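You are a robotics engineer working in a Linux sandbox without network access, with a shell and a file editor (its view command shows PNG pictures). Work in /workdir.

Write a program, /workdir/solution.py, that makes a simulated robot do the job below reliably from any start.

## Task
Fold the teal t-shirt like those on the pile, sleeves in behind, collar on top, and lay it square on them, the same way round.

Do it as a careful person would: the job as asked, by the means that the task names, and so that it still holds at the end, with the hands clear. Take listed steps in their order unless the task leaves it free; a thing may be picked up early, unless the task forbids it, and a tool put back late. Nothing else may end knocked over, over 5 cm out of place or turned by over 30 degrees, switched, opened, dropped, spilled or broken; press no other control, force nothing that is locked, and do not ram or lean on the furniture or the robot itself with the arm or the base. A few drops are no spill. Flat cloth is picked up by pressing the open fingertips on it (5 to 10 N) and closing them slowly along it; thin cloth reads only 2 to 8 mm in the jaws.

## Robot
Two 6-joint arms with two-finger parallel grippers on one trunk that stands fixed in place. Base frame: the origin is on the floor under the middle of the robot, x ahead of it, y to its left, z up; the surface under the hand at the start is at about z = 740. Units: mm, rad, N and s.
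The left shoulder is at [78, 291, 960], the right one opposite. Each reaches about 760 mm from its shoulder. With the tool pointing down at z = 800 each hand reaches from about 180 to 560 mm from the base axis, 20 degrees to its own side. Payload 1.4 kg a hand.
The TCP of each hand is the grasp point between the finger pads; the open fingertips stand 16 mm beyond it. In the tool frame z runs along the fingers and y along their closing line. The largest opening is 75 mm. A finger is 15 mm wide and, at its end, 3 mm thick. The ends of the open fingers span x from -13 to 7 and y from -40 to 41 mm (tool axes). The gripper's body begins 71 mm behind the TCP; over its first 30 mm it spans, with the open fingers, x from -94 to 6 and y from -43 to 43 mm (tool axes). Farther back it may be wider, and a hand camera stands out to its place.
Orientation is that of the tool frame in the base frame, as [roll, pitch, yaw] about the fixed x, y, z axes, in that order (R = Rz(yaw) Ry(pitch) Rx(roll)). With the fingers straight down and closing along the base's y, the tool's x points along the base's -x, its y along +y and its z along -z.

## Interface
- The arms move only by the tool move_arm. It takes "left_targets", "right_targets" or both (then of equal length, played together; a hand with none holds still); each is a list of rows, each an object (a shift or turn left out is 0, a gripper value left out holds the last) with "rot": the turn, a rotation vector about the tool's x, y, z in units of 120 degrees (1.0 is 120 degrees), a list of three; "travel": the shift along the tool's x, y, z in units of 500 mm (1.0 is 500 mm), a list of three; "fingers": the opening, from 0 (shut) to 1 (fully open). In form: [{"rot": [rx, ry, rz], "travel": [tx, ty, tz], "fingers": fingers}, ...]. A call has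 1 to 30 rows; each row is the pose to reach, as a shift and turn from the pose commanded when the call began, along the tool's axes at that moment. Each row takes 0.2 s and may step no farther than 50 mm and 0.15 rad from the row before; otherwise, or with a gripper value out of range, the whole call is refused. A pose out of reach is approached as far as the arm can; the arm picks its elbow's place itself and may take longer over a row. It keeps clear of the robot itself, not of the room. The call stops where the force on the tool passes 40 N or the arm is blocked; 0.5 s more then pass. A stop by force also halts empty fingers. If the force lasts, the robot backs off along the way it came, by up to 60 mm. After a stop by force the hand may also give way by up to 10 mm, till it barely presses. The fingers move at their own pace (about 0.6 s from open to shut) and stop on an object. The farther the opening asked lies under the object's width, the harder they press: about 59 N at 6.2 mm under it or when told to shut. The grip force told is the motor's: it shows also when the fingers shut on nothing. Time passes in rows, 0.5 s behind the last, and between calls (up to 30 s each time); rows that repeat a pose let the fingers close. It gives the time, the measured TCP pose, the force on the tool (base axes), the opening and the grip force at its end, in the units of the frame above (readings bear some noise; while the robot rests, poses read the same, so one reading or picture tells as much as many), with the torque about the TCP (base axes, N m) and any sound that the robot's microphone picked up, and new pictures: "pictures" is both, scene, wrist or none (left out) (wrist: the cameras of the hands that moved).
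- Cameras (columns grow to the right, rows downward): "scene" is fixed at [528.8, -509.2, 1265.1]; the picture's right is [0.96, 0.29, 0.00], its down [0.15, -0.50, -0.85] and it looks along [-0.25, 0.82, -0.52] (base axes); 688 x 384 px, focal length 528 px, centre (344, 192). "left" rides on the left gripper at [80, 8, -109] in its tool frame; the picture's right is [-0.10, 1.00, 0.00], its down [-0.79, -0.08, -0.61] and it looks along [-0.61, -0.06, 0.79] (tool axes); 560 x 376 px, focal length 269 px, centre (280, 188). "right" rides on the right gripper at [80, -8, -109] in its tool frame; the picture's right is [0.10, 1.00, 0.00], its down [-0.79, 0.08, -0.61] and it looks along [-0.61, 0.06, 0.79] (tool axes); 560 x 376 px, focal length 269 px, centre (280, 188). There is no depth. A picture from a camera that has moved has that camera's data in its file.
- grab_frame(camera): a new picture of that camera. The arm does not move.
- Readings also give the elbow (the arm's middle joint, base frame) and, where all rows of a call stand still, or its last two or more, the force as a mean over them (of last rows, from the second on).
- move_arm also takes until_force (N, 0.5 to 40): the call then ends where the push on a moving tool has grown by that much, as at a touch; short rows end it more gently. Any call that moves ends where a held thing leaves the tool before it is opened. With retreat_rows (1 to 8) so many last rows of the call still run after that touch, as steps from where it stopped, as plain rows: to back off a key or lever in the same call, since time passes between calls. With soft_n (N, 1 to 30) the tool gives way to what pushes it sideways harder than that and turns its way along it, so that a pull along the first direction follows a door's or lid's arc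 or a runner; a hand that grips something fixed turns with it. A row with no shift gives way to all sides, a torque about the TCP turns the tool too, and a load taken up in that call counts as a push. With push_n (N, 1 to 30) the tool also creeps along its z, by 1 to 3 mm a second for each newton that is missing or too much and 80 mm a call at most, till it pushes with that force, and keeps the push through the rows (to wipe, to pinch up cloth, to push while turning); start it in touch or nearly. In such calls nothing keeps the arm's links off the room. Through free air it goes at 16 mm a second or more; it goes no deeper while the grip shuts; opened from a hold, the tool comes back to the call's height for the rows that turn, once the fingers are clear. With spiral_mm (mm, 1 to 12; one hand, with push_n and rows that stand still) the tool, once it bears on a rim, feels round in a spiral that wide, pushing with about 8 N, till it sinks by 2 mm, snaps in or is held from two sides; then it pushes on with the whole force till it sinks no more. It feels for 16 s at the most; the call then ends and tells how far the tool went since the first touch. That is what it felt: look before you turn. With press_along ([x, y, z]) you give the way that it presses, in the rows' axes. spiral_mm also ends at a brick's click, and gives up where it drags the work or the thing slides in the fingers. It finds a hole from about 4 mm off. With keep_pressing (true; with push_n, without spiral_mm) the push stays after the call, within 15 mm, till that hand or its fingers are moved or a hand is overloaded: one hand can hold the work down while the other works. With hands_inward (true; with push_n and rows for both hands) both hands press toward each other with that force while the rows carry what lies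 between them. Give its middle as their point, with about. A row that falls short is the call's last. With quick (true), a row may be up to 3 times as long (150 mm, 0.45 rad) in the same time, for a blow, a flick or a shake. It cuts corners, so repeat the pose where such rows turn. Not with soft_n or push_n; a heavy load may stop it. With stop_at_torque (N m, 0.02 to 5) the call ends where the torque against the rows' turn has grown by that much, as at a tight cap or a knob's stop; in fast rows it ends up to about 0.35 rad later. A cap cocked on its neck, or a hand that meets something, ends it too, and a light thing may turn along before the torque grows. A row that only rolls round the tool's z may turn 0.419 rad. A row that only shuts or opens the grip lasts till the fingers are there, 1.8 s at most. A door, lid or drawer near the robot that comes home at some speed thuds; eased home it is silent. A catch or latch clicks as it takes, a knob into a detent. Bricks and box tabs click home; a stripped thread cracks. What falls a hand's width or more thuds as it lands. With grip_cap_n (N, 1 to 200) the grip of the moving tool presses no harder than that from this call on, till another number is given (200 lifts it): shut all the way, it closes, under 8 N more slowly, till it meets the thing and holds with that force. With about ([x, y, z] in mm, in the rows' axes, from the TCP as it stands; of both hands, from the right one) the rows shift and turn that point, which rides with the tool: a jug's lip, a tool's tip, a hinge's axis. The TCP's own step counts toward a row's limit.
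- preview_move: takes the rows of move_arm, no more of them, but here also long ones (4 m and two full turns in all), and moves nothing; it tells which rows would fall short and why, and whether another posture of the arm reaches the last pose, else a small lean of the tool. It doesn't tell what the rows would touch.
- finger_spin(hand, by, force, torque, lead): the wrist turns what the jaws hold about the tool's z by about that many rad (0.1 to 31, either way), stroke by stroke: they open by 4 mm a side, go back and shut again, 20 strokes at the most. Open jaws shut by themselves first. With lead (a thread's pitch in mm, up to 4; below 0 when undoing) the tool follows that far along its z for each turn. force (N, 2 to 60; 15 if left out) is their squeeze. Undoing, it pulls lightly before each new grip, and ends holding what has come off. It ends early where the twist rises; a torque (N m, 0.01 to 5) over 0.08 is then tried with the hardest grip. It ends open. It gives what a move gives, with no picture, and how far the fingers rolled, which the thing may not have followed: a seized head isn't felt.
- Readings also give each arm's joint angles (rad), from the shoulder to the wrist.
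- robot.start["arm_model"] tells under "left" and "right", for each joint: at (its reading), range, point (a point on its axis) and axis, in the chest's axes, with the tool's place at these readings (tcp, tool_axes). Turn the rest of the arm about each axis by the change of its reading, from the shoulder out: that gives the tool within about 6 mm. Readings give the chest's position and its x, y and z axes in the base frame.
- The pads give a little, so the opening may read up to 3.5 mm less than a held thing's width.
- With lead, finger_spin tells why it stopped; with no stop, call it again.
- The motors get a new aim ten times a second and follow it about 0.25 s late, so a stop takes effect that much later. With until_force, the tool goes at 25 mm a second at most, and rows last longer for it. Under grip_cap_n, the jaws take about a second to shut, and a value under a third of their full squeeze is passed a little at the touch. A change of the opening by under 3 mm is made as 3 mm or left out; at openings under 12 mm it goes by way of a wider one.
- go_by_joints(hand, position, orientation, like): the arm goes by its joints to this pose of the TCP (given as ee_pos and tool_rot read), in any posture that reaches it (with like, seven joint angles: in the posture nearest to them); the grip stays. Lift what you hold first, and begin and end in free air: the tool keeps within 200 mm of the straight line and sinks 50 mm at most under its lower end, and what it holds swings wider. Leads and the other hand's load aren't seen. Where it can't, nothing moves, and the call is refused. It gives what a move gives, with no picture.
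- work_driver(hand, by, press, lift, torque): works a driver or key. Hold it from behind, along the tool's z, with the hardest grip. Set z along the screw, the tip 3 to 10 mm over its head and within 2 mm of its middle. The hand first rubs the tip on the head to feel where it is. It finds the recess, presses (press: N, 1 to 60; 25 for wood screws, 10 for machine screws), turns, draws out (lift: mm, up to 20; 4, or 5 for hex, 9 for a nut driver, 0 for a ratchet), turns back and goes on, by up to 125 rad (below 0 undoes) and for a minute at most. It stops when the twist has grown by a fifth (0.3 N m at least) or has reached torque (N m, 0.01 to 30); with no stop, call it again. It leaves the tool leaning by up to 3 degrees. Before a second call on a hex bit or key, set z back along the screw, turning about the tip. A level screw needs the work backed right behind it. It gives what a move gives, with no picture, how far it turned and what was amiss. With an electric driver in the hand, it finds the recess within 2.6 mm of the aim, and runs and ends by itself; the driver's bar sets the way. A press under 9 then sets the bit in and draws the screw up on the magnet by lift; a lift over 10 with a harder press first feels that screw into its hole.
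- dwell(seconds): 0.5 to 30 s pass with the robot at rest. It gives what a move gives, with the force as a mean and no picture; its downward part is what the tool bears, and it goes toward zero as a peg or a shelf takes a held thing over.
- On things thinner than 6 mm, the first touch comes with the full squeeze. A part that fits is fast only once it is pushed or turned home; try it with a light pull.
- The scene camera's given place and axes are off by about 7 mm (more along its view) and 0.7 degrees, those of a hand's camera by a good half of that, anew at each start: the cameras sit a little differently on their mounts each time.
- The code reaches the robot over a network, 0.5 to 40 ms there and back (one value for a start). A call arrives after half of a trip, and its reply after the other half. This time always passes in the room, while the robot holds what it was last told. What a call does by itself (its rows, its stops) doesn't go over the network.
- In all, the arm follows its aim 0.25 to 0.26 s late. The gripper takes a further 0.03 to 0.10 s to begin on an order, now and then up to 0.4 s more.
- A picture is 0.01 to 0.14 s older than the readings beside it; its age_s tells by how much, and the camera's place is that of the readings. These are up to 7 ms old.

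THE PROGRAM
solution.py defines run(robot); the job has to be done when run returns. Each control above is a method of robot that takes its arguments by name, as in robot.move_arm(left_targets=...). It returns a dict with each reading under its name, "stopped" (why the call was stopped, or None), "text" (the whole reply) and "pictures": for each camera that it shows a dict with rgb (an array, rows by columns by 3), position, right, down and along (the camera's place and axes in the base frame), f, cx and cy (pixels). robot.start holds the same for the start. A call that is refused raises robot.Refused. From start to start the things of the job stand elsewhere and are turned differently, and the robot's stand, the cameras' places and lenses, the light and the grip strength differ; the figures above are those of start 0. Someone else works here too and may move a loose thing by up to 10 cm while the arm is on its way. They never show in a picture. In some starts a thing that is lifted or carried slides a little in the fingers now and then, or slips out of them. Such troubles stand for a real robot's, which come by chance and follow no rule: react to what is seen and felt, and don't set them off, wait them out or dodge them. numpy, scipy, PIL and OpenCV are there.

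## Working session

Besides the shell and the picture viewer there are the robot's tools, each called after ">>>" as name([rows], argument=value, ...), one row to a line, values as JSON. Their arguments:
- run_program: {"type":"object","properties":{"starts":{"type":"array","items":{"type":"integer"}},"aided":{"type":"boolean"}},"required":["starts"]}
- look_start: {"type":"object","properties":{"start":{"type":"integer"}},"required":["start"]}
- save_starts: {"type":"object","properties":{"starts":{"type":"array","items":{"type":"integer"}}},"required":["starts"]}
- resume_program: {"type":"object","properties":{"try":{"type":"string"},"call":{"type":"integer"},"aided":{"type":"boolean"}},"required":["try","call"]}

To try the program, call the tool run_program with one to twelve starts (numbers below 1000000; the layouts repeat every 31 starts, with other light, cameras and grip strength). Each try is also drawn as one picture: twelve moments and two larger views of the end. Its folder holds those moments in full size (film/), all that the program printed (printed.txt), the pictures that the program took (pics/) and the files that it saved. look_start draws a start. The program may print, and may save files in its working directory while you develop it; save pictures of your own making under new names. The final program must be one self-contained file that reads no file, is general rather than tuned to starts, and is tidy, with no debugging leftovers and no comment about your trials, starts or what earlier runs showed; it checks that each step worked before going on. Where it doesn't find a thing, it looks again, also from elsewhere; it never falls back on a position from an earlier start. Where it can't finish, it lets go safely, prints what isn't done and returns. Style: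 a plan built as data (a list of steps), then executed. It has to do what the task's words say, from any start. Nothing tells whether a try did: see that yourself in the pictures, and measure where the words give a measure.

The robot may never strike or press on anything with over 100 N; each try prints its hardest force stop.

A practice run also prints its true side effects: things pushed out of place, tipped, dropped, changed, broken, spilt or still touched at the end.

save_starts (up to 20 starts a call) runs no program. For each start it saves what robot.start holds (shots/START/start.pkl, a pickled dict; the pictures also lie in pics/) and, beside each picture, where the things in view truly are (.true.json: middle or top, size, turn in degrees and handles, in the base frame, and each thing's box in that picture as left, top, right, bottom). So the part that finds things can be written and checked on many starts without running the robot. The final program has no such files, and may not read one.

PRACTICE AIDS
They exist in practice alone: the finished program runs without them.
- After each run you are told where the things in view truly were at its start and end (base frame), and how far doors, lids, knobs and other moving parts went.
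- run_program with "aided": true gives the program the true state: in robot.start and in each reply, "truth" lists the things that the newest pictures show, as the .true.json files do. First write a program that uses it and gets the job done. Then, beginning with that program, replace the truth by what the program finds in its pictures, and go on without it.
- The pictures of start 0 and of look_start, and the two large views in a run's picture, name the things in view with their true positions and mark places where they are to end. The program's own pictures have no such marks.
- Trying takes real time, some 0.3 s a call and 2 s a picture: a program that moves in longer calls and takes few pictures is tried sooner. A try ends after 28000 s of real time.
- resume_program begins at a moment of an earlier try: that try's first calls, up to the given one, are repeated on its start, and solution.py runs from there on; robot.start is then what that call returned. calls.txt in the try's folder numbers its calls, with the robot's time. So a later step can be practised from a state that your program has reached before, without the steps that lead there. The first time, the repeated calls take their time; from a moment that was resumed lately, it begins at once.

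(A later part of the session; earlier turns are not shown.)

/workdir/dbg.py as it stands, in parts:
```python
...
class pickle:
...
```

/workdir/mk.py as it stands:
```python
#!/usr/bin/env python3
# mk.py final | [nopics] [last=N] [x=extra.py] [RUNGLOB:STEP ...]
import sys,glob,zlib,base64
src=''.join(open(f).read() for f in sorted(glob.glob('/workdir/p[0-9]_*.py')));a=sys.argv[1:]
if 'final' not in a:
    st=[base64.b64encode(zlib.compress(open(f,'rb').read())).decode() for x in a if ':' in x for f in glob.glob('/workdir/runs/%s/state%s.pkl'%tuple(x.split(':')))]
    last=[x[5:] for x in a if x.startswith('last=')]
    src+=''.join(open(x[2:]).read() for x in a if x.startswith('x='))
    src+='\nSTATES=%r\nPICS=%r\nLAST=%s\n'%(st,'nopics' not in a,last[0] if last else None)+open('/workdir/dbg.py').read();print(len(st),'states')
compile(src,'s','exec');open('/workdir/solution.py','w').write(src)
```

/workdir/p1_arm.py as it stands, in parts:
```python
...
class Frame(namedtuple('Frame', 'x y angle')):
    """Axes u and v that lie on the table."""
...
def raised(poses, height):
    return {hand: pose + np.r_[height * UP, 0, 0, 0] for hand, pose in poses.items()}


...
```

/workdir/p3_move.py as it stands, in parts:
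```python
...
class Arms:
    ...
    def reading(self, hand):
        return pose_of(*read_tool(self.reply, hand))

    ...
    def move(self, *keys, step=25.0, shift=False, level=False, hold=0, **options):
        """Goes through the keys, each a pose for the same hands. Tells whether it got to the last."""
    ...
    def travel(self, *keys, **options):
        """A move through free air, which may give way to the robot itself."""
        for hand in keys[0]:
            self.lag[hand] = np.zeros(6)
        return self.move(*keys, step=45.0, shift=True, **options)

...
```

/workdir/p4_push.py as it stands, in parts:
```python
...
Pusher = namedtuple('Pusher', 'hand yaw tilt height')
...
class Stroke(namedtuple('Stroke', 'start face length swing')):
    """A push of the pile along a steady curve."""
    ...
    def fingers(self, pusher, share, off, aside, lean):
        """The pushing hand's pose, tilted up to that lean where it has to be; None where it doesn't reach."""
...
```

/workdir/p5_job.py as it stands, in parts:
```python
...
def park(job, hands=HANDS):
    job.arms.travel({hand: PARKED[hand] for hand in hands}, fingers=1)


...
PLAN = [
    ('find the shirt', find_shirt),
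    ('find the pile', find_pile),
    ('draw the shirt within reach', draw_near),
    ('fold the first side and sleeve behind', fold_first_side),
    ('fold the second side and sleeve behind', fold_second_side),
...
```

```bash
cd /workdir; echo == 9; sed -n '/STEP I/,$p' runs/058_start9/log.txt | cut -c1-200; echo == 13;  sed -n '/STEP I/,/STEP J/p' runs/058_start13/log.txt | cut -c1-200 | head -30; echo == 3; sed -n '/STEP J/,$p' runs/058_start3/log.txt | cut -c1-200 | head -40; echo == 19; sed -n '/STEP J/,/STEP K/p' runs/058_start19/log.txt | cut -c1-200
```

```text
== 9
STEP I bring the pile within reach of both hands
  PUSH [ 501.2 -504.4   33.6] way 90 L 160 swing -21 -> [ 438.1 -358.3   13.1] ['right'] [ 548.8 -620.5  745.   -56.4   28.     0. ] | truth 498,-509,34 503,-504,31
   c58 t131   | l 383,379,979,-20,15,-0 lag 3,-1,-1,-0,0,-0 F6,3,2 g74.9
   c59 t134   | r 541,-617,857,-56,31,0 lag -2,0,4,-0,0,-0 F-4,2,0 g74.9
   c60 t137   | r 550,-621,753,-56,29,0 lag 1,-1,9,0,1,0 F-1,1,2 g74.9
   c61 t141   | r 436,-465,740,-77,-7,-0 lag 0,-6,-4,0,1,-0 F7,-6,-2 g74.9
   c62 t142   | r 444,-488,749,-77,-7,0 lag 2,1,5,-0,0,0 F-5,4,0 g74.9
   c63 t143   | r 436,-481,904,-77,-4,2 lag -0,2,-7,-0,-1,-0 F6,-5,0 g74.9
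   c64 t144   | l 382,380,978,-20,15,-0 lag 2,-0,-2,-0,0,-0 F3,1,1 g74.9
   c65 t147 [I0]  | r 276,-361,1048,1,17,-1 lag 2,-1,-1,-0,0,-0 F2,-0,2 g74.9
  locate 2 [ 110.2 -447.6   16.8  233.7   80.4   89.6  228.5   89.8   97.5] m0.95 box [ 435.6 -354.    17.   214.9  178.6]
   c66 t149 [I1]  | r 342,-274,1012,-43,11,0 lag -2,-0,-1,0,-0,0 F-2,-1,-3 g74.9
   c67 t152 [I2]  | r 348,-433,1005,47,12,-2 lag -1,1,1,-0,-0,-0 F-2,2,-2 g74.9
  locate 4 [ 108.7 -444.8   16.2  230.6   76.5   87.4  225.7   91.   102.7] m0.97 box [ 434.4 -357.7   16.1  217.9  178.8]
  PUSH [ 434.4 -357.7   16.1] way 90 L 339 swing -15 -> [383.8 -23.9   1.1] ['right'] [ 460.4 -478.2  745.   -73.9   -8.     0. ] | truth 432,-358,16 446,-360,14
   c68 t154   | l 382,380,978,-20,15,-0 lag 2,0,-2,-0,0,-0 F1,1,0 g74.9
   c69 t158   | r 458,-476,855,-74,-6,0 lag -0,0,3,0,0,-0 F4,-2,1 g74.9
   c70 t160   | r 463,-480,751,-74,-7,0 lag 3,-2,7,-0,1,0 F0,-0,1 g74.9
  NOTE 71 ['stopped in row 3 (right hand): the force on the tool passed its limit at 40 N (the readings are from after the stop); the commanded pose is now the measured one']
   c71 t162   | r 455,-472,740,-74,-8,-0 lag 0,0,0,0,0,0 F-0,0,-0 g74.9
   c72 t162   | r 458,-494,748,-74,-8,0 lag 2,3,4,-0,0,0 F-10,5,1 g74.9
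   c73 t164   | r 445,-486,902,-74,-2,3 lag -1,1,-5,0,-1,-0 F6,-4,0 g74.9
   c74 t165   | l 382,380,978,-20,15,-0 lag 2,-0,-2,-0,0,-0 F-0,0,0 g74.9
   c75 t169 [I3]  | r 280,-141,1050,51,16,-1 lag 0,1,-2,-0,-0,-0 F-2,-2,-3 g74.9
  locate 2 [ 46.6 -23.7   1.2 230.6  76.5  87.4 225.7  91.  102.7] m0.00 box [383.8 -23.9   1.1 217.9 178.8]
   c76 t170 [I4]  | r 255,-235,1047,35,18,-1 lag 3,3,2,-0,1,-1 F1,1,0 g74.9
  locate 2 [ 46.6 -23.7   1.2 230.6  76.5  87.4 225.7  91.  102.7] m0.00 box [383.8 -23.9   1.1 217.9 178.8]
   c77 t172 [I5]  | r 368,-81,1050,49,19,-1 lag -2,-1,1,-0,0,-0 F-1,-2,-2 g74.9
  locate 2 [ 46.6 -23.7   1.2 230.6  76.5  87.4 225.7  91.  102.7] m0.00 box [383.8 -23.9   1.1 217.9 178.8]
   c78 t174 [I6]  | r 210,-154,1047,62,18,-1 lag 4,1,1,-0,0,-0 F2,1,3 g74.9
  locate 2 [ 46.6 -23.7   1.2 230.6  76.5  87.4 225.7  91.  102.7] m0.00 box [383.8 -23.9   1.1 217.9 178.8]
  FAILED the pile can't be seen
  truth own [[727, 50, 745], [711, -70, 741], [701, 31, 753], [694, -51, 751]] ext [[543, 74], [541, -98], [752, -113], [736, 95]] neck 758,-12,742 top 773.0 | piles 432,-358,16 446,-360,14
   c79 t175   | l 382,380,978,-20,15,-0 lag 2,-0,-2,-0,0,-0 F0,-0,-0 g74.9 | r 210,-154,1047,62,18,-1 lag 4,1,1,-0,0,-0 F1,-0,2 g74.9
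   c80 t176   | l 375,381,1002,-20,15,-1 lag 2,-2,-7,-0,-0,-1 F-3,-1,-3 g74.9 | r 203,-164,1072,62,25,-3 lag 0,0,-3,0,-0,0 F1,0,-0 g74.9
   c81 t177   | l 374,379,1072,-20,21,2 lag 3,-0,-7,-0,-1,-0 F4,-0,2 g74.9 | r 210,-143,1119,62,34,-5 lag 0,0,-3,0,-0,-0 F-0,-1,-3 g74.9
== 13
STEP I bring the pile within reach of both hands
  PUSH [ 326.  -320.6    9.2] way 90 L 114 swing -29 -> [ 336.8 -208.   -20.1] ['right'] [ 314.7 -447.   745.   -80.8   -8.     0. ] | truth 325,-325,10 336,-313,7
   c61 t138   | l 381,380,977,-20,15,-0 lag 1,-0,-3,-0,0,-0 F4,-0,-0 g75.1
   c62 t143   | r 315,-448,857,-80,-7,0 lag 1,-1,3,1,1,0 F0,-1,1 g75.1
   c63 t145   | r 317,-449,748,-80,-7,0 lag 2,-3,4,0,1,0 F-0,1,2 g75.1
  NOTE 64 ['stopped in row 16 (right hand): the force on the tool passed its limit at 40 N (the readings are from after the stop); the commanded pose is now the measured one']
   c64 t149   | r 287,-331,745,-105,-5,3 lag 0,0,0,0,0,0 F-0,-0,1 g75.1
   c65 t150   | r 275,-351,747,-105,-5,2 lag -4,3,-3,0,-0,-1 F-1,1,-1 g75.1
   c66 t151   | r 272,-350,913,-104,-5,1 lag -3,0,-4,0,-0,-1 F-1,0,-2 g75.1
   c67 t152   | l 381,380,976,-21,15,-0 lag 1,-0,-3,-1,0,-0 F0,-0,0 g75.1
   c68 t156 [I0]  | r 205,-282,1037,29,18,-1 lag 1,-1,-2,-0,-0,0 F-0,0,-2 g75.1
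  locate 2 [  12.5 -156.2  -13.2  225.6   80.7   89.8  225.5   87.6   92.8] m0.96 box [ 338.8 -235.4  -12.7  220.4  175.5]
   c69 t159 [I1]  | r 224,-192,1011,-21,11,-0 lag -4,-1,-2,0,-1,-0 F-0,-1,-1 g75.1
   c70 t162 [I2]  | r 293,-340,1010,69,11,-0 lag -0,-0,-2,0,-0,-0 F-2,0,-2 g75.1
  locate 4 [  11.6 -160.1  -12.8  224.4   81.1   89.6  225.5   87.5   94.1] m0.98 box [ 338.1 -237.3  -12.6  221.1  176.1]
  PUSH [ 338.1 -237.3  -12.6] way 90 L 80 swing -14 -> [ 364.7 -162.1  -26.3] ['right'] [ 279.  -350.1  747.5   77.4   35.     0. ] | truth 339,-237,-13 345,-245,-13
   c71 t164   | l 381,380,976,-21,15,-0 lag 1,-0,-3,-1,0,-0 F-1,1,0 g75.1
   c72 t166   | r 279,-350,857,78,34,-0 lag -0,-1,1,0,-0,-0 F1,1,2 g75.1
   c73 t168   | r 281,-351,748,78,34,-1 lag 2,-1,1,0,-0,-0 F0,-1,5 g75.1
  NOTE 74 ['stopped in row 8 (right hand): the force on the tool passed its limit at 40 N (the readings are from after the stop); the commanded pose is now the measured one']
   c74 t170   | r 293,-322,749,69,24,-4 lag 0,0,0,0,0,0 F-1,-1,1 g75.1
   c75 t171   | r 283,-341,751,68,25,-4 lag 1,3,-2,-0,1,0 F1,-0,-1 g75.1
   c76 t172   | r 280,-340,916,68,25,-3 lag -3,1,-5,-0,1,1 F-0,-0,-2 g75.1
   c77 t173   | l 381,380,977,-21,15,-0 lag 1,-0,-3,-1,0,-0 F0,-0,0 g75.1
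   c78 t175 [I3]  | r 232,-249,1049,35,16,1 lag -2,-0,-2,-0,1,1 F-0,-0,-4 g75.1
  locate 2 [  26.6 -117.4  -18.   226.5   77.8   87.3  224.9   89.4   95.3] m0.95 box [ 344.4 -226.   -17.6  220.3  174.9]
   c79 t178 [I4]  | r 231,-184,1015,-19,11,1 lag -2,-1,3,0,0,1 F0,-1,-0 g75.1
   c80 t181 [I5]  | r 302,-329,1012,71,12,-0 lag -2,-1,-1,-0,1,-0 F-2,1,-2 g75.1
  locate 4 [  25.8 -120.9  -17.8  224.9   78.4   87.3  226.    91.9   94.1] m0.97 box [ 344.  -228.1  -16.9  220.5  175.8]
  PUSH [ 344.  -228.1  -16.9] way 90 L 80 swing -3 -> [ 369.5 -152.2  -20.3] ['right'] [ 300.4 -343.4  745.  -106.9   -8.     0. ] | truth 348,-226,-18 350,-236,-16
== 3
STEP J lay the shirt on the pile
   c81 t192   | l 525,76,844,-90,33,0 lag -1,2,4,-0,0,0 F-9,2,-1 g46.9 | r 525,-92,843,91,33,0 lag -4,2,3,0,0,0 F-8,-3,-0 g46.6
   c82 t193 [J0]  | l 529,74,792,-90,34,1 lag 2,-0,9,-0,1,1 F0,0,1 g46.9 | r 531,-91,791,91,33,-1 lag 2,3,7,0,1,-1 F2,1,1 g46.6
  undisturbed True
   c83 t194   | l 528,74,761,-89,33,0 lag 3,-1,8,-0,1,1 F-3,2,1 g46.9 | r 527,-93,760,91,33,1 lag 0,4,4,0,1,-0 F-3,-1,1 g46.6
   c84 t196   | l 534,70,745,-89,34,1 lag 11,-5,28,-0,1,2 F-5,2,7 g46.9 | r 531,-93,744,91,34,0 lag 3,5,24,0,1,0 F-1,-1,8 g46.6
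   c85 t197 [J1]  | l 545,66,745,-89,35,4 lag 22,-9,29,0,2,5 F-3,0,6 g3.4 | r 531,-93,744,90,34,0 lag 3,5,24,-0,2,-0 F-2,-0,9 g0.0
   c86 t198   | r 552,-92,747,91,35,-5 lag 24,7,26,0,3,-5 F1,-1,6 g46.2
   c87 t199   | r 527,-94,752,90,33,1 lag -1,-0,-6,0,0,0 F7,1,-2 g46.2
   c88 t201   | r 533,-89,745,90,33,-1 lag 4,0,17,-0,1,-0 F-1,-2,6 g46.4
   c89 t202 [J2]  | r 530,-89,745,90,33,0 lag 0,0,16,-1,1,1 F-3,-2,6 g0.0
   c90 t203   | r 549,-88,747,90,34,-4 lag 20,1,18,-1,1,-4 F-3,-3,4 g46.6
   c91 t204   | r 528,-97,760,91,32,0 lag -2,0,-8,-0,-0,1 F2,0,-2 g46.6
   c92 t206   | r 536,-95,746,91,34,-2 lag 6,3,17,-0,0,-1 F0,-0,5 g46.8
   c93 t207 [J3]  | r 528,-94,745,90,34,0 lag -3,3,16,-0,1,1 F-0,-1,5 g0.0
   c94 t208   | r 544,-92,747,91,35,-3 lag 13,5,18,0,1,-3 F-1,-1,4 g46.4
   c95 t210   | r 527,-88,761,91,33,1 lag -4,-3,-8,0,-0,1 F1,-1,-1 g46.6
   c96 t211   | r 537,-83,746,90,34,-2 lag 5,-1,19,-0,1,-1 F1,-2,6 g46.6
   c97 t212 [J4]  | r 546,-81,746,90,34,-4 lag 14,2,19,-0,2,-2 F0,0,5 g1.9
   c98 t213   | l 542,65,745,-89,35,3 lag 19,-10,29,-0,3,4 F-1,2,7 g22.3 | r 547,-80,746,90,34,-4 lag 15,2,19,-0,1,-3 F0,-0,4 g22.8
   c99 t214   | l 535,79,747,-90,34,2 lag 12,-12,5,-1,2,2 F8,-4,0 g22.4 | r 535,-94,748,91,34,-2 lag 3,4,-4,0,1,-1 F7,2,-2 g22.8
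   c100 t215   | l 520,87,826,-90,33,-2 lag -4,-4,-7,-0,1,-1 F-2,1,-2 g22.4 | r 529,-99,832,91,33,0 lag -3,-0,-10,0,0,1 F-5,-0,-1 g22.8
   c101 t217 [J5]  | l 528,162,1014,-60,27,3 lag 1,-0,1,-0,1,0 F-10,2,-5 g75.0 | r 528,-158,1009,60,27,-3 lag 2,2,-4,1,-0,0 F-1,-0,-2 g74.6
  locate 3 [310.6  -4.6   1.  211.2  87.4  93.8 206.9 122.2 112. ] m0.82 box [638.3 -12.1   3.  237.1 207.8]
   c102 t220   | l 520,69,846,-87,33,0 lag -3,1,6,-0,0,0 F-10,3,0 g46.9 | r 531,-101,844,93,33,0 lag -1,4,4,0,0,0 F-9,-2,-2 g46.6
   c103 t221 [J6]  | l 525,66,794,-87,34,1 lag 2,-3,10,-0,1,1 F0,0,2 g46.9 | r 535,-100,792,93,33,-1 lag 3,5,8,0,0,-1 F1,0,1 g46.6
  undisturbed True
   c104 t223   | l 522,70,760,-87,33,-0 lag 1,-3,8,-0,1,1 F-1,-0,1 g46.9 | r 535,-105,764,93,33,-0 lag 5,4,10,0,1,-1 F-1,-0,1 g46.6
   c105 t224   | l 531,65,745,-87,34,2 lag 9,-6,28,-0,2,2 F-6,3,8 g46.9 | r 534,-105,744,93,34,0 lag 6,4,29,0,1,-1 F-2,-2,8 g46.8
   c106 t225 [J7]  | l 542,63,746,-87,35,4 lag 20,-8,30,-0,2,5 F-2,1,6 g3.2 | r 533,-105,744,93,34,1 lag 6,5,29,-0,1,-0 F-6,-2,8 g0.0
   c107 t226   | r 513,-106,746,92,34,5 lag -15,3,31,-1,2,4 F-3,-2,12 g45.7
   c108 t228   | r 512,-105,748,92,33,5 lag -15,-1,-4,-0,1,4 F0,-1,0 g46.1
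   c109 t229   | r 544,-100,746,93,33,-3 lag -3,-2,19,-1,1,1 F-1,-2,6 g46.6
   c110 t230 [J8]  | r 537,-100,744,93,33,-1 lag -11,-2,17,-1,1,3 F-2,-1,8 g0.0
   c111 t231   | r 558,-99,747,93,33,-6 lag 11,0,20,-1,1,-2 F-4,-2,5 g46.6
   c112 t232   | r 542,-107,756,94,32,-2 lag -6,0,-10,0,0,2 F6,2,-3 g46.6
   c113 t234   | r 546,-104,746,93,33,-3 lag 7,4,15,0,0,-2 F-1,-1,5 g46.6
   c114 t235 [J9]  | r 540,-103,745,93,34,-2 lag 2,4,14,0,1,-0 F-3,-0,3 g0.0
   c115 t236   | r 553,-102,747,93,34,-5 lag 15,7,16,0,1,-3 F-2,-0,3 g46.6
   c116 t238   | r 532,-97,764,93,33,-1 lag -5,-1,-8,0,0,1 F0,-1,-2 g46.8
== 19
STEP J lay the shirt on the pile
   c91 t214   | l 531,76,843,-91,33,0 lag -3,2,3,-0,0,0 F-7,2,-1 g46.8 | r 532,-77,842,89,33,0 lag 1,-1,3,0,0,0 F-6,-1,-0 g46.8
   c92 t215 [J0]  | l 536,73,790,-91,33,1 lag 2,-1,7,-0,0,1 F1,0,1 g46.8 | r 534,-74,791,89,33,-1 lag 3,2,8,0,0,-1 F4,2,1 g46.8
  undisturbed True
   c93 t217   | l 533,75,761,-91,33,-1 lag 1,-1,6,-0,0,0 F-2,0,1 g46.8 | r 529,-78,758,89,33,1 lag 1,-0,4,0,0,-0 F-9,-3,2 g46.8
   c94 t218   | l 539,72,742,-91,34,0 lag 5,-2,24,-0,1,1 F2,1,8 g46.8 | r 530,-76,745,89,33,1 lag 1,-1,25,-0,0,0 F-8,-3,8 g46.5
   c95 t219 [J1]  | l 538,72,742,-91,34,0 lag 4,-2,23,0,1,0 F-2,2,7 g1.9 | r 534,-75,745,88,33,-0 lag 5,1,25,-0,1,-1 F-5,-3,7 g2.8
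   c96 t221   | l 537,72,744,-91,34,-0 lag 4,-3,26,1,2,0 F-1,0,1 g46.2 | r 547,-74,746,88,34,-3 lag 18,2,26,-0,1,-4 F-3,-2,7 g46.8
   c97 t222   | l 530,72,745,-91,33,-1 lag -4,2,-11,-0,-0,-1 F-0,-0,-3 g46.2 | r 528,-73,747,89,32,1 lag -1,-2,-10,0,-0,0 F1,-0,-3 g46.8
   c98 t223   | l 532,70,743,-91,33,-1 lag -6,3,9,1,-0,-2 F0,2,4 g45.9 | r 534,-70,746,89,33,-1 lag 2,-2,13,0,-0,-0 F0,-1,4 g47.1
   c99 t224 [J2]  | l 537,68,743,-91,33,1 lag -1,1,9,1,0,-0 F-2,2,3 g1.9 | r 534,-69,745,88,33,-0 lag 2,-1,13,-0,0,-0 F-0,-1,6 g3.4
   c100 t226   | l 539,68,744,-91,34,1 lag 1,1,11,1,1,-0 F4,-2,0 g46.8
   c101 t227   | l 534,74,763,-91,33,-0 lag -4,-1,-10,0,-0,-1 F-0,0,-1 g46.8
   c102 t228   | l 542,74,743,-91,34,2 lag 4,-4,13,0,1,0 F0,-1,4 g46.8
   c103 t230 [J3]  | l 535,75,743,-91,34,0 lag -3,-4,12,0,1,-1 F0,0,5 g1.9
   c104 t230   | l 545,73,744,-91,34,2 lag 7,-5,14,0,1,1 F1,-0,4 g46.2
   c105 t232   | l 535,69,761,-91,33,0 lag -4,2,-10,-0,0,-1 F-1,-0,-2 g46.2
   c106 t234   | l 541,65,743,-91,34,1 lag 4,2,14,-0,1,1 F-3,2,5 g46.5
   c107 t234 [J4]  | l 537,65,742,-91,34,0 lag -1,2,14,1,1,-1 F-3,2,4 g2.8
   c108 t240   | l 540,64,743,-91,34,1 lag 2,1,14,1,1,-0 F-3,2,5 g22.9 | r 541,-67,746,88,34,-2 lag 9,1,14,-0,1,-2 F-2,-1,3 g22.3
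   c109 t241   | l 536,78,745,-91,33,-0 lag -2,-2,-9,0,0,-1 F6,-2,-2 g22.9 | r 530,-84,748,89,33,1 lag -2,1,-9,0,0,1 F7,3,-3 g22.3
   c110 t242   | l 535,79,834,-91,33,-0 lag -4,-1,-10,0,0,-1 F0,-1,-2 g22.9 | r 528,-84,838,89,33,1 lag -4,0,-8,-0,-0,1 F-1,0,-2 g22.3
   c111 t244 [J5]  | l 534,163,1010,-60,27,3 lag -1,-2,-1,-1,0,-0 F-6,1,-5 g75.0 | r 528,-157,1000,60,28,-3 lag -0,0,-9,0,-1,1 F-2,-0,-3 g75.0
  locate 3 [310.7  -0.9   0.8 202.8  64.3  97.6 202.8  82.6 116. ] m0.84 box [635.2  -5.6   0.8 243.2 180.2]
   c112 t246   | l 518,69,844,-89,33,-0 lag -3,2,4,0,-0,-0 F-9,2,-1 g46.8 | r 522,-83,841,91,33,0 lag -0,-2,1,0,0,0 F-8,-2,0 g47.1
   c113 t248 [J6]  | l 522,66,791,-89,33,1 lag 1,0,7,0,0,1 F1,1,1 g46.8 | r 525,-79,790,91,33,-0 lag 3,1,7,0,1,-1 F-0,-0,2 g47.1
  undisturbed True
   c114 t249   | l 524,65,765,-89,33,1 lag 5,-1,10,0,0,1 F1,1,2 g46.8 | r 524,-81,763,91,33,-0 lag 4,1,9,-0,1,-1 F0,0,2 g47.1
  NOTE 115 ['stopped in row 4 (right hand): the force on the tool passed its limit at 40 N (the readings are from after the stop); the commanded pose is now the measured one']
   c115 t250   | l 525,65,745,-89,33,1 lag 0,0,0,0,0,0 F2,-0,0 g46.8 | r 524,-81,746,91,33,-0 lag 0,0,0,0,0,0 F0,-1,0 g47.1
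   c116 t252   | l 520,178,864,-89,32,0 lag -0,2,-6,0,-0,0 F7,-1,0 g46.8 | r 520,-191,861,91,32,1 lag -3,-1,-9,-0,-0,1 F7,0,-1 g47.1
   c117 t254 [J7]  | l 530,167,1019,-60,27,3 lag 2,3,6,0,1,1 F-6,1,-3 g75.0 | r 521,-157,1010,60,28,-3 lag -0,1,-2,0,0,0 F-1,-1,-2 g75.0
  locate 3 [309.2   3.9   0.  202.   62.5  97.5 204.9  83.6 113.1] m0.84 box [633.9  -5.1   0.7 242.6 178.3]
   c118 t256   | l 516,67,841,-89,33,-0 lag -4,1,1,-0,0,-0 F-7,3,-1 g46.8 | r 519,-80,841,91,33,0 lag -2,-1,2,0,0,0 F-8,-2,-1 g47.1
   c119 t258 [J8]  | l 521,65,790,-89,33,0 lag 1,-1,6,-0,0,0 F-2,-0,1 g46.8 | r 524,-77,790,91,33,-0 lag 3,2,7,0,1,-1 F1,0,2 g47.1
  undisturbed True
   c120 t259   | l 520,65,762,-89,33,0 lag 1,-2,6,-0,1,0 F-1,0,2 g46.8 | r 521,-79,760,91,33,0 lag 2,2,6,0,1,-1 F-5,-1,2 g47.1
   c121 t260   | l 523,64,742,-89,33,1 lag 5,-4,24,-0,1,1 F-5,3,8 g47.1 | r 523,-78,745,90,33,-0 lag 4,3,26,-0,1,-1 F-7,-2,9 g47.1
   c122 t262 [J9]  | l 523,64,742,-89,34,0 lag 4,-4,24,0,1,1 F-2,2,7 g2.5 | r 525,-78,745,90,34,-0 lag 6,3,27,-0,1,-1 F-4,-2,8 g2.5
   c123 t263   | l 523,64,744,-89,34,0 lag 5,-4,26,0,1,0 F-0,-0,0 g46.8 | r 541,-77,746,90,34,-3 lag 22,3,28,-1,1,-4 F0,-1,7 g46.5
   c124 t264   | l 517,66,746,-89,32,-1 lag -2,3,-10,0,-0,-1 F-1,0,-2 g46.8 | r 519,-78,747,91,32,1 lag 0,-2,-9,0,-0,-0 F5,1,-2 g46.5
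   c125 t266   | l 525,58,743,-89,33,1 lag 4,0,11,1,0,0 F3,0,4 g47.1 | r 524,-75,745,91,32,-0 lag 3,-3,15,-0,-0,-0 F-4,-3,5 g46.5
   c126 t267 [J10]  | l 522,58,743,-89,33,1 lag 1,0,11,0,0,-0 F-0,1,4 g2.8 | r 524,-74,746,90,33,-0 lag 4,-2,15,-1,0,-0 F-1,-1,6 g3.4
   c127 t268   | l 525,58,744,-89,34,1 lag 4,0,12,0,1,0 F2,-1,0 g46.2
   c128 t269   | l 518,64,763,-90,33,0 lag -3,-2,-8,-0,0,-1 F1,-1,-1 g46.2
   c129 t271   | l 524,66,743,-89,33,1 lag 1,-4,15,0,1,1 F-4,1,4 g46.2
   c130 t272 [J11]  | l 520,66,743,-89,34,0 lag -3,-4,14,-0,1,-0 F-3,1,5 g2.2
   c131 t274   | l 515,65,744,-89,34,-1 lag -7,-5,15,-0,1,-1 F-0,-0,1 g46.8
   c132 t275   | l 519,60,758,-90,33,-0 lag -4,2,-12,-0,-0,-1 F-1,0,-1 g46.8
   c133 t276   | l 529,53,744,-89,34,2 lag 6,-2,14,0,1,1 F-1,2,4 g46.8
   c134 t279 [J12]  | l 532,52,743,-89,34,3 lag 8,-3,13,0,1,2 F-1,1,5 g4.3
   c135 t281 [J13]  | l 513,66,880,-89,34,15 lag -2,-1,-7,-0,1,-1 F3,-1,0 g4.3 | r 511,-77,877,91,33,-14 lag -2,3,-6,-0,1,1 F-1,0,0 g3.4
   c136 t283 [J14]  | l 379,68,896,-89,33,22 lag -3,-1,-6,-0,-0,-1 F4,-3,-1 g4.3 | r 378,-76,895,91,33,-21 lag -1,3,-3,1,0,1 F4,2,1 g3.4
   c137 t286 [J15]  | l 291,66,804,-89,34,28 lag -0,-5,3,-0,1,-0 F2,-0,2 g4.0 | r 292,-79,801,90,34,-28 lag 1,5,3,-0,1,-0 F-1,0,-2 g3.4
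   c138 t287   | l 290,69,803,-89,34,28 lag -1,-2,2,0,1,-0 F0,-0,1 g22.0 | r 292,-80,800,90,33,-28 lag 1,3,2,-0,1,-0 F-1,-1,1 g22.6
   c139 t288   | l 279,84,823,-89,33,28 lag -0,-4,-0,0,1,-0 F1,-2,-3 g22.0 | r 282,-97,820,90,32,-28 lag 1,3,-0,-0,1,-0 F4,3,-2 g22.6
   c140 t289   | l 277,87,909,-89,33,28 lag -2,-0,-4,-0,-0,-1 F0,-0,-3 g22.0 | r 278,-100,907,91,32,-28 lag -2,1,-4,0,-0,0 F1,-1,-3 g22.6
   c141 t292   | l 378,379,979,-20,15,0 lag -2,-1,-0,-0,0,0 F0,1,-0 g74.7
   c142 t296 [J16]  | r 265,-24,1033,8,14,2 lag -1,-0,-0,0,0,-0 F-2,-2,-4 g74.7
   c143 t299 [J17]  | r 389,-125,1022,96,12,-7 lag -1,-0,1,-0,-0,-0 F-3,-0,-1 g74.7
   c144 t301 [J18]  | r 313,-99,1035,52,13,-0 lag 2,1,-3,0,0,0 F4,1,1 g74.7
  locate 6 [ 51.2   9.9   1.3 216.3  65.  102.8 214.  109.5 118.7] m0.85 box [382.    2.2   4.8 231.3 198. ]
  truth own [[460, 70, 786], [438, -18, 786], [439, 38, 796], [441, -33, 787]] ext [[276, 78], [273, -85], [486, -70], [455, 122]] neck 484,27,783 top 832.0 | piles 375,-7,1 391,-10,2
  END J call 144 real 1360
STEP K put the pile back in its place
```

```bash
cd /workdir; ls runs/058_start9 | head -80 | tr '\n' ' '; sed -n 68,73p runs/058_start9/calls.txt | cut -c1-600; cat x4.py
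```

```text
A0_left.jpg A0_right.jpg A0_scene.jpg A1_left.jpg A1_right.jpg A1_scene.jpg A2_left.jpg A2_right.jpg A2_scene.jpg B0_right.jpg B0_scene.jpg B1_right.jpg B1_scene.jpg B2_right.jpg B2_scene.jpg D0_left.jpg D0_right.jpg D1_left.jpg D1_right.jpg D1_scene.jpg D2_left.jpg D2_right.jpg D2_scene.jpg D3_left.jpg D3_right.jpg D3_scene.jpg D4_left.jpg D4_right.jpg D4_scene.jpg E0_left.jpg E0_right.jpg E1_left.jpg E1_right.jpg E1_scene.jpg E2_left.jpg E2_right.jpg E2_scene.jpg E3_left.jpg E3_right.jpg E3_scene.jpg E4_left.jpg E4_right.jpg E4_scene.jpg F0_left.jpg F0_right.jpg F1_left.jpg F1_right.jpg F1_scene.jpg F2_left.jpg F2_scene.jpg F3_left.jpg F3_right.jpg F3_scene.jpg F4_left.jpg F4_right.jpg F4_scene.jpg F5_left.jpg F5_right.jpg F5_scene.jpg F6_left.jpg F6_right.jpg F6_scene.jpg G0_left.jpg G1_left.jpg G1_right.jpg G1_scene.jpg H0_right.jpg H0_scene.jpg H1_right.jpg H1_scene.jpg H2_right.jpg H2_scene.jpg I0_right.jpg I0_scene.jpg I1_right.jpg I1_scene.jpg I2_right.jpg I2_scene.jpg I3_right.jpg I3_scene.jpg 68 153.5 s move_arm
69 158.1 s move_arm
70 160.5 s move_arm
71 161.5 s move_arm
72 162.5 s move_arm
73 163.9 s move_arm

WATCHING=0
def arc(start, end, share):
    chord, swing = end.at(0) - start.at(0), end.angle - start.angle
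    length = np.linalg.norm(chord) * share * np.sinc(share * swing / 360) / np.sinc(swing / 360)
    return Frame(*(start.at(0) + length * toward(bearing(chord) + (share - 1) * swing / 2))[:2], start.angle + share * swing)
def truth_piles(job,ref,tag):
    job.look_right(ref.at(0), 10, 240, 400)
    log('  PILES',tag,*[np.r_[ref.to_local(np.array(_T[k]['centre'])),_T[k]['yaw']+90-ref.angle] for k in('top','low') if k in _T])
    t=_T['top'];return Frame(*t['centre'][:2],t['yaw']+90)
def experiment(job):
    arms=job.arms;ref=job.pile.box()[0];box=truth_piles(job,ref,'start')
    def stroke(box,L,da,phi,front,tilt,t,up):
        end=Frame(*(box.at(0)+L*toward(box.angle+phi+da/2))[:2],box.angle+da);d=112 if phi==180 else 95
        def hand(b,off=0,h=0):
            s=b._replace(angle=b.angle+phi)
            return {'right':pose_at(s.at(-d-off,t,up+h),wrap(s.angle+180*(not front)),tilt)}
        arms.travel(hand(box,25,120),fingers=1)
        arms.move(hand(box,25,40),hand(box,25,0),step=14.,level=True)
        for part in((0,.25,.5),(.75,1)):
            arms.move(*[hand(arc(box,end,s)) for s in part],step=14.,level=True)
        p=arms.pose('right');s=Frame(*p[:2],p[3]+180*(not front));got=Frame(*s.at(d,-t)[:2],wrap(s.angle-phi))
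        arms.move(hand(end,25,10),hand(end,25,120),step=30.,shift=True)
        return truth_piles(job,end,'L %d da %d phi %d front %d tilt %d t %.0f z %.0f hand %s'%(L,da,phi,front,tilt,t,p[2],np.r_[end.to_local(got.at(0)),got.angle-end.angle]))
    box=stroke(box,120,-30,-90,1,35,55,6)
    box=stroke(box,120,30,90,0,-6,-55,5)
    box=stroke(box,120,22,-90,1,35,-25,6)
    box=stroke(box,120,-38,90,0,-6,65,5)
    box=stroke(box,120,-18,-90,0,-10,0,5)
    box=stroke(box,120,18,90,0,-6,0,5)
    box=stroke(box,80,12,180,0,-6,-5,5)
PLAN[2:]=[('experiment',experiment)]
```

```bash
cd /workdir
cat > x6.py <<'E'

def experiment(job):
    arms=job.arms;rng=np.random.default_rng(int(arms.reply['left_ee_pos'][0]));rec=[]
    park(job,['left'])
    n=0
    while n<9:
        st=Frame(rng.uniform(300,520),rng.uniform(-600,-40),rng.uniform(-30,35));face=FACES[rng.choice([0,0,1,1,2])];L=rng.uniform(120,300)
        s=Stroke(st,face,L,rng.uniform(-1,1)*face.bend*L*.7)
        ps=[s.fingers(Pusher('right',180,-8,60.),sh,0,0,0) for sh in np.linspace(0,1,int(L/24)+1)]
        if not all(ps): continue
        n+=1
        arms.travel(raised(ps[0],110),fingers=1);arms.move(raised(ps[0],45),ps[0],step=14.,level=True)
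        for i,p in enumerate(ps):
            if i: arms.move(p,step=14.,level=True)
            rec.append((n,i,arms.command['right'],arms.reading('right'),arms.reply['right_joint angles'] if 'right_joint angles' in arms.reply else None,list(arms.reply)))
        arms.travel(raised(ps[-1],110))
    pickle.p.dump(rec,open('rec.pkl','wb'))
PLAN[:]=[('experiment',experiment)]
E
./mk.py nopics x=x6.py
```

```text
0 states
```

>>> run_program(starts=[22,13,9,18,19,28,11,30], aided=true)

```text
start 22: the program ran to its end; ended at 141 s after 105 calls; force stops 0; side effects: none; picture: runs/059_start22/film.png
truly, at the start (base frame, mm): teal t-shirt middle [494.0, 66.0, 742.0], its own corners (two of the hem, then the upper outer ends) [[263.0, 233.0, 742.0], [262.0, -100.0, 742.0], [608.0, -186.0, 743.0], [609.0, 318.0, 743.0]], the middle of its top edge [697.0, 66.0, 742.0], 100% lying open
truly, at the end (base frame, mm): teal t-shirt middle [494.0, 66.0, 742.0], its own corners (two of the hem, then the upper outer ends) [[263.0, 233.0, 742.0], [262.0, -100.0, 742.0], [608.0, -186.0, 743.0], [609.0, 318.0, 743.0]], the middle of its top edge [697.0, 66.0, 742.0], 100% lying open; folded teal t-shirt middle [498.0, -373.0, 771.0], turned -116.0 degrees; folded teal t-shirt middle [507.0, -368.0, 750.0], turned -118.0 degrees

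start 13: the program ran to its end; ended at 135 s after 99 calls; force stops 0; side effects: none; picture: runs/059_start13/film.png
truly, at the start (base frame, mm): teal t-shirt middle [501.0, 47.0, 742.0], its own corners (two of the hem, then the upper outer ends) [[226.0, 125.0, 742.0], [339.0, -188.0, 742.0], [694.0, -151.0, 743.0], [523.0, 324.0, 743.0]], the middle of its top edge [692.0, 116.0, 742.0], 100% lying open; folded teal t-shirt middle [325.0, -325.0, 771.0], turned -80.0 degrees; folded teal t-shirt middle [336.0, -313.0, 750.0], turned -83.0 degrees
truly, at the end (base frame, mm): teal t-shirt middle [501.0, 47.0, 742.0], its own corners (two of the hem, then the upper outer ends) [[226.0, 125.0, 742.0], [339.0, -188.0, 742.0], [694.0, -151.0, 743.0], [523.0, 324.0, 743.0]], the middle of its top edge [692.0, 116.0, 742.0], 100% lying open; folded teal t-shirt middle [325.0, -325.0, 771.0], turned -80.0 degrees; folded teal t-shirt middle [336.0, -313.0, 750.0], turned -83.0 degrees

start 9: the program ran to its end; ended at 126 s after 93 calls; force stops 0; side effects: none; picture: runs/059_start9/film.png
truly, at the start (base frame, mm): teal t-shirt middle [451.0, -116.0, 742.0], its own corners (two of the hem, then the upper outer ends) [[220.0, 52.0, 742.0], [219.0, -281.0, 742.0], [564.0, -369.0, 743.0], [567.0, 136.0, 743.0]], the middle of its top edge [654.0, -117.0, 742.0], 100% lying open; folded teal t-shirt middle [498.0, -509.0, 771.0], turned -56.0 degrees; folded teal t-shirt middle [503.0, -504.0, 750.0], turned -59.0 degrees
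truly, at the end (base frame, mm): teal t-shirt middle [451.0, -116.0, 742.0], its own corners (two of the hem, then the upper outer ends) [[220.0, 52.0, 742.0], [219.0, -281.0, 742.0], [564.0, -369.0, 743.0], [567.0, 136.0, 743.0]], the middle of its top edge [654.0, -117.0, 742.0], 100% lying open; folded teal t-shirt middle [498.0, -509.0, 771.0], turned -56.0 degrees; folded teal t-shirt middle [503.0, -504.0, 750.0], turned -59.0 degrees

start 18: the program ran to its end; ended at 135 s after 100 calls; force stops 0; side effects: none; picture: runs/059_start18/film.png
truly, at the start (base frame, mm): teal t-shirt middle [498.0, 44.0, 742.0], its own corners (two of the hem, then the upper outer ends) [[234.0, 153.0, 742.0], [311.0, -171.0, 742.0], [668.0, -174.0, 743.0], [551.0, 316.0, 743.0]], the middle of its top edge [695.0, 91.0, 742.0], 100% lying open; folded teal t-shirt middle [457.0, -308.0, 771.0], turned -120.0 degrees; folded teal t-shirt middle [466.0, -305.0, 750.0], turned -123.0 degrees
truly, at the end (base frame, mm): teal t-shirt middle [498.0, 44.0, 742.0], its own corners (two of the hem, then the upper outer ends) [[234.0, 153.0, 742.0], [311.0, -171.0, 742.0], [668.0, -174.0, 743.0], [551.0, 316.0, 743.0]], the middle of its top edge [695.0, 91.0, 742.0], 100% lying open; folded teal t-shirt middle [457.0, -308.0, 771.0], turned -120.0 degrees; folded teal t-shirt middle [466.0, -305.0, 750.0], turned -123.0 degrees

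start 19: the program ran to its end; ended at 125 s after 93 calls; force stops 0; side effects: none; picture: runs/059_start19/film.png
truly, at the start (base frame, mm): teal t-shirt middle [521.0, -55.0, 742.0], its own corners (two of the hem, then the upper outer ends) [[300.0, 125.0, 742.0], [280.0, -207.0, 742.0], [620.0, -314.0, 743.0], [651.0, 189.0, 743.0]], the middle of its top edge [724.0, -68.0, 742.0], 100% lying open
truly, at the end (base frame, mm): teal t-shirt middle [521.0, -55.0, 742.0], its own corners (two of the hem, then the upper outer ends) [[300.0, 125.0, 742.0], [280.0, -207.0, 742.0], [620.0, -314.0, 743.0], [651.0, 189.0, 743.0]], the middle of its top edge [724.0, -68.0, 742.0], 100% lying open

start 28: the program ran to its end; ended at 144 s after 104 calls; force stops 0; side effects: none; picture: runs/059_start28/film.png
truly, at the start (base frame, mm): teal t-shirt middle [491.0, -72.0, 742.0], its own corners (two of the hem, then the upper outer ends) [[227.0, 35.0, 742.0], [305.0, -288.0, 742.0], [661.0, -291.0, 743.0], [544.0, 200.0, 743.0]], the middle of its top edge [688.0, -25.0, 742.0], 100% lying open
truly, at the end (base frame, mm): teal t-shirt middle [491.0, -72.0, 742.0], its own corners (two of the hem, then the upper outer ends) [[227.0, 35.0, 742.0], [305.0, -288.0, 742.0], [661.0, -291.0, 743.0], [544.0, 200.0, 743.0]], the middle of its top edge [688.0, -25.0, 742.0], 100% lying open

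start 11: the program ran to its end; ended at 132 s after 90 calls; force stops 0; side effects: none; picture: runs/059_start11/film.png
truly, at the start (base frame, mm): teal t-shirt middle [437.0, 27.0, 742.0], its own corners (two of the hem, then the upper outer ends) [[197.0, 181.0, 742.0], [215.0, -151.0, 742.0], [565.0, -219.0, 743.0], [538.0, 285.0, 743.0]], the middle of its top edge [640.0, 38.0, 742.0], 100% lying open; folded teal t-shirt middle [281.0, -466.0, 771.0], turned -107.0 degrees; folded teal t-shirt middle [291.0, -465.0, 750.0], turned -109.0 degrees
truly, at the end (base frame, mm): teal t-shirt middle [437.0, 27.0, 742.0], its own corners (two of the hem, then the upper outer ends) [[197.0, 181.0, 742.0], [215.0, -151.0, 742.0], [565.0, -219.0, 743.0], [538.0, 285.0, 743.0]], the middle of its top edge [640.0, 38.0, 742.0], 100% lying open

start 30: the program ran to its end; ended at 141 s after 97 calls; force stops 0; side effects: none; picture: runs/059_start30/film.png
truly, at the start (base frame, mm): teal t-shirt middle [506.0, -120.0, 742.0], its own corners (two of the hem, then the upper outer ends) [[283.0, 57.0, 742.0], [267.0, -275.0, 742.0], [608.0, -378.0, 743.0], [633.0, 126.0, 743.0]], the middle of its top edge [709.0, -130.0, 742.0], 100% lying open; folded teal t-shirt middle [379.0, -407.0, 771.0], turned -102.0 degrees; folded teal t-shirt middle [389.0, -409.0, 750.0], turned -105.0 degrees
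truly, at the end (base frame, mm): teal t-shirt middle [506.0, -120.0, 742.0], its own corners (two of the hem, then the upper outer ends) [[283.0, 57.0, 742.0], [267.0, -275.0, 742.0], [608.0, -378.0, 743.0], [633.0, 126.0, 743.0]], the middle of its top edge [709.0, -130.0, 742.0], 100% lying open; folded teal t-shirt middle [379.0, -407.0, 771.0], turned -102.0 degrees; folded teal t-shirt middle [389.0, -409.0, 750.0], turned -105.0 degrees
```

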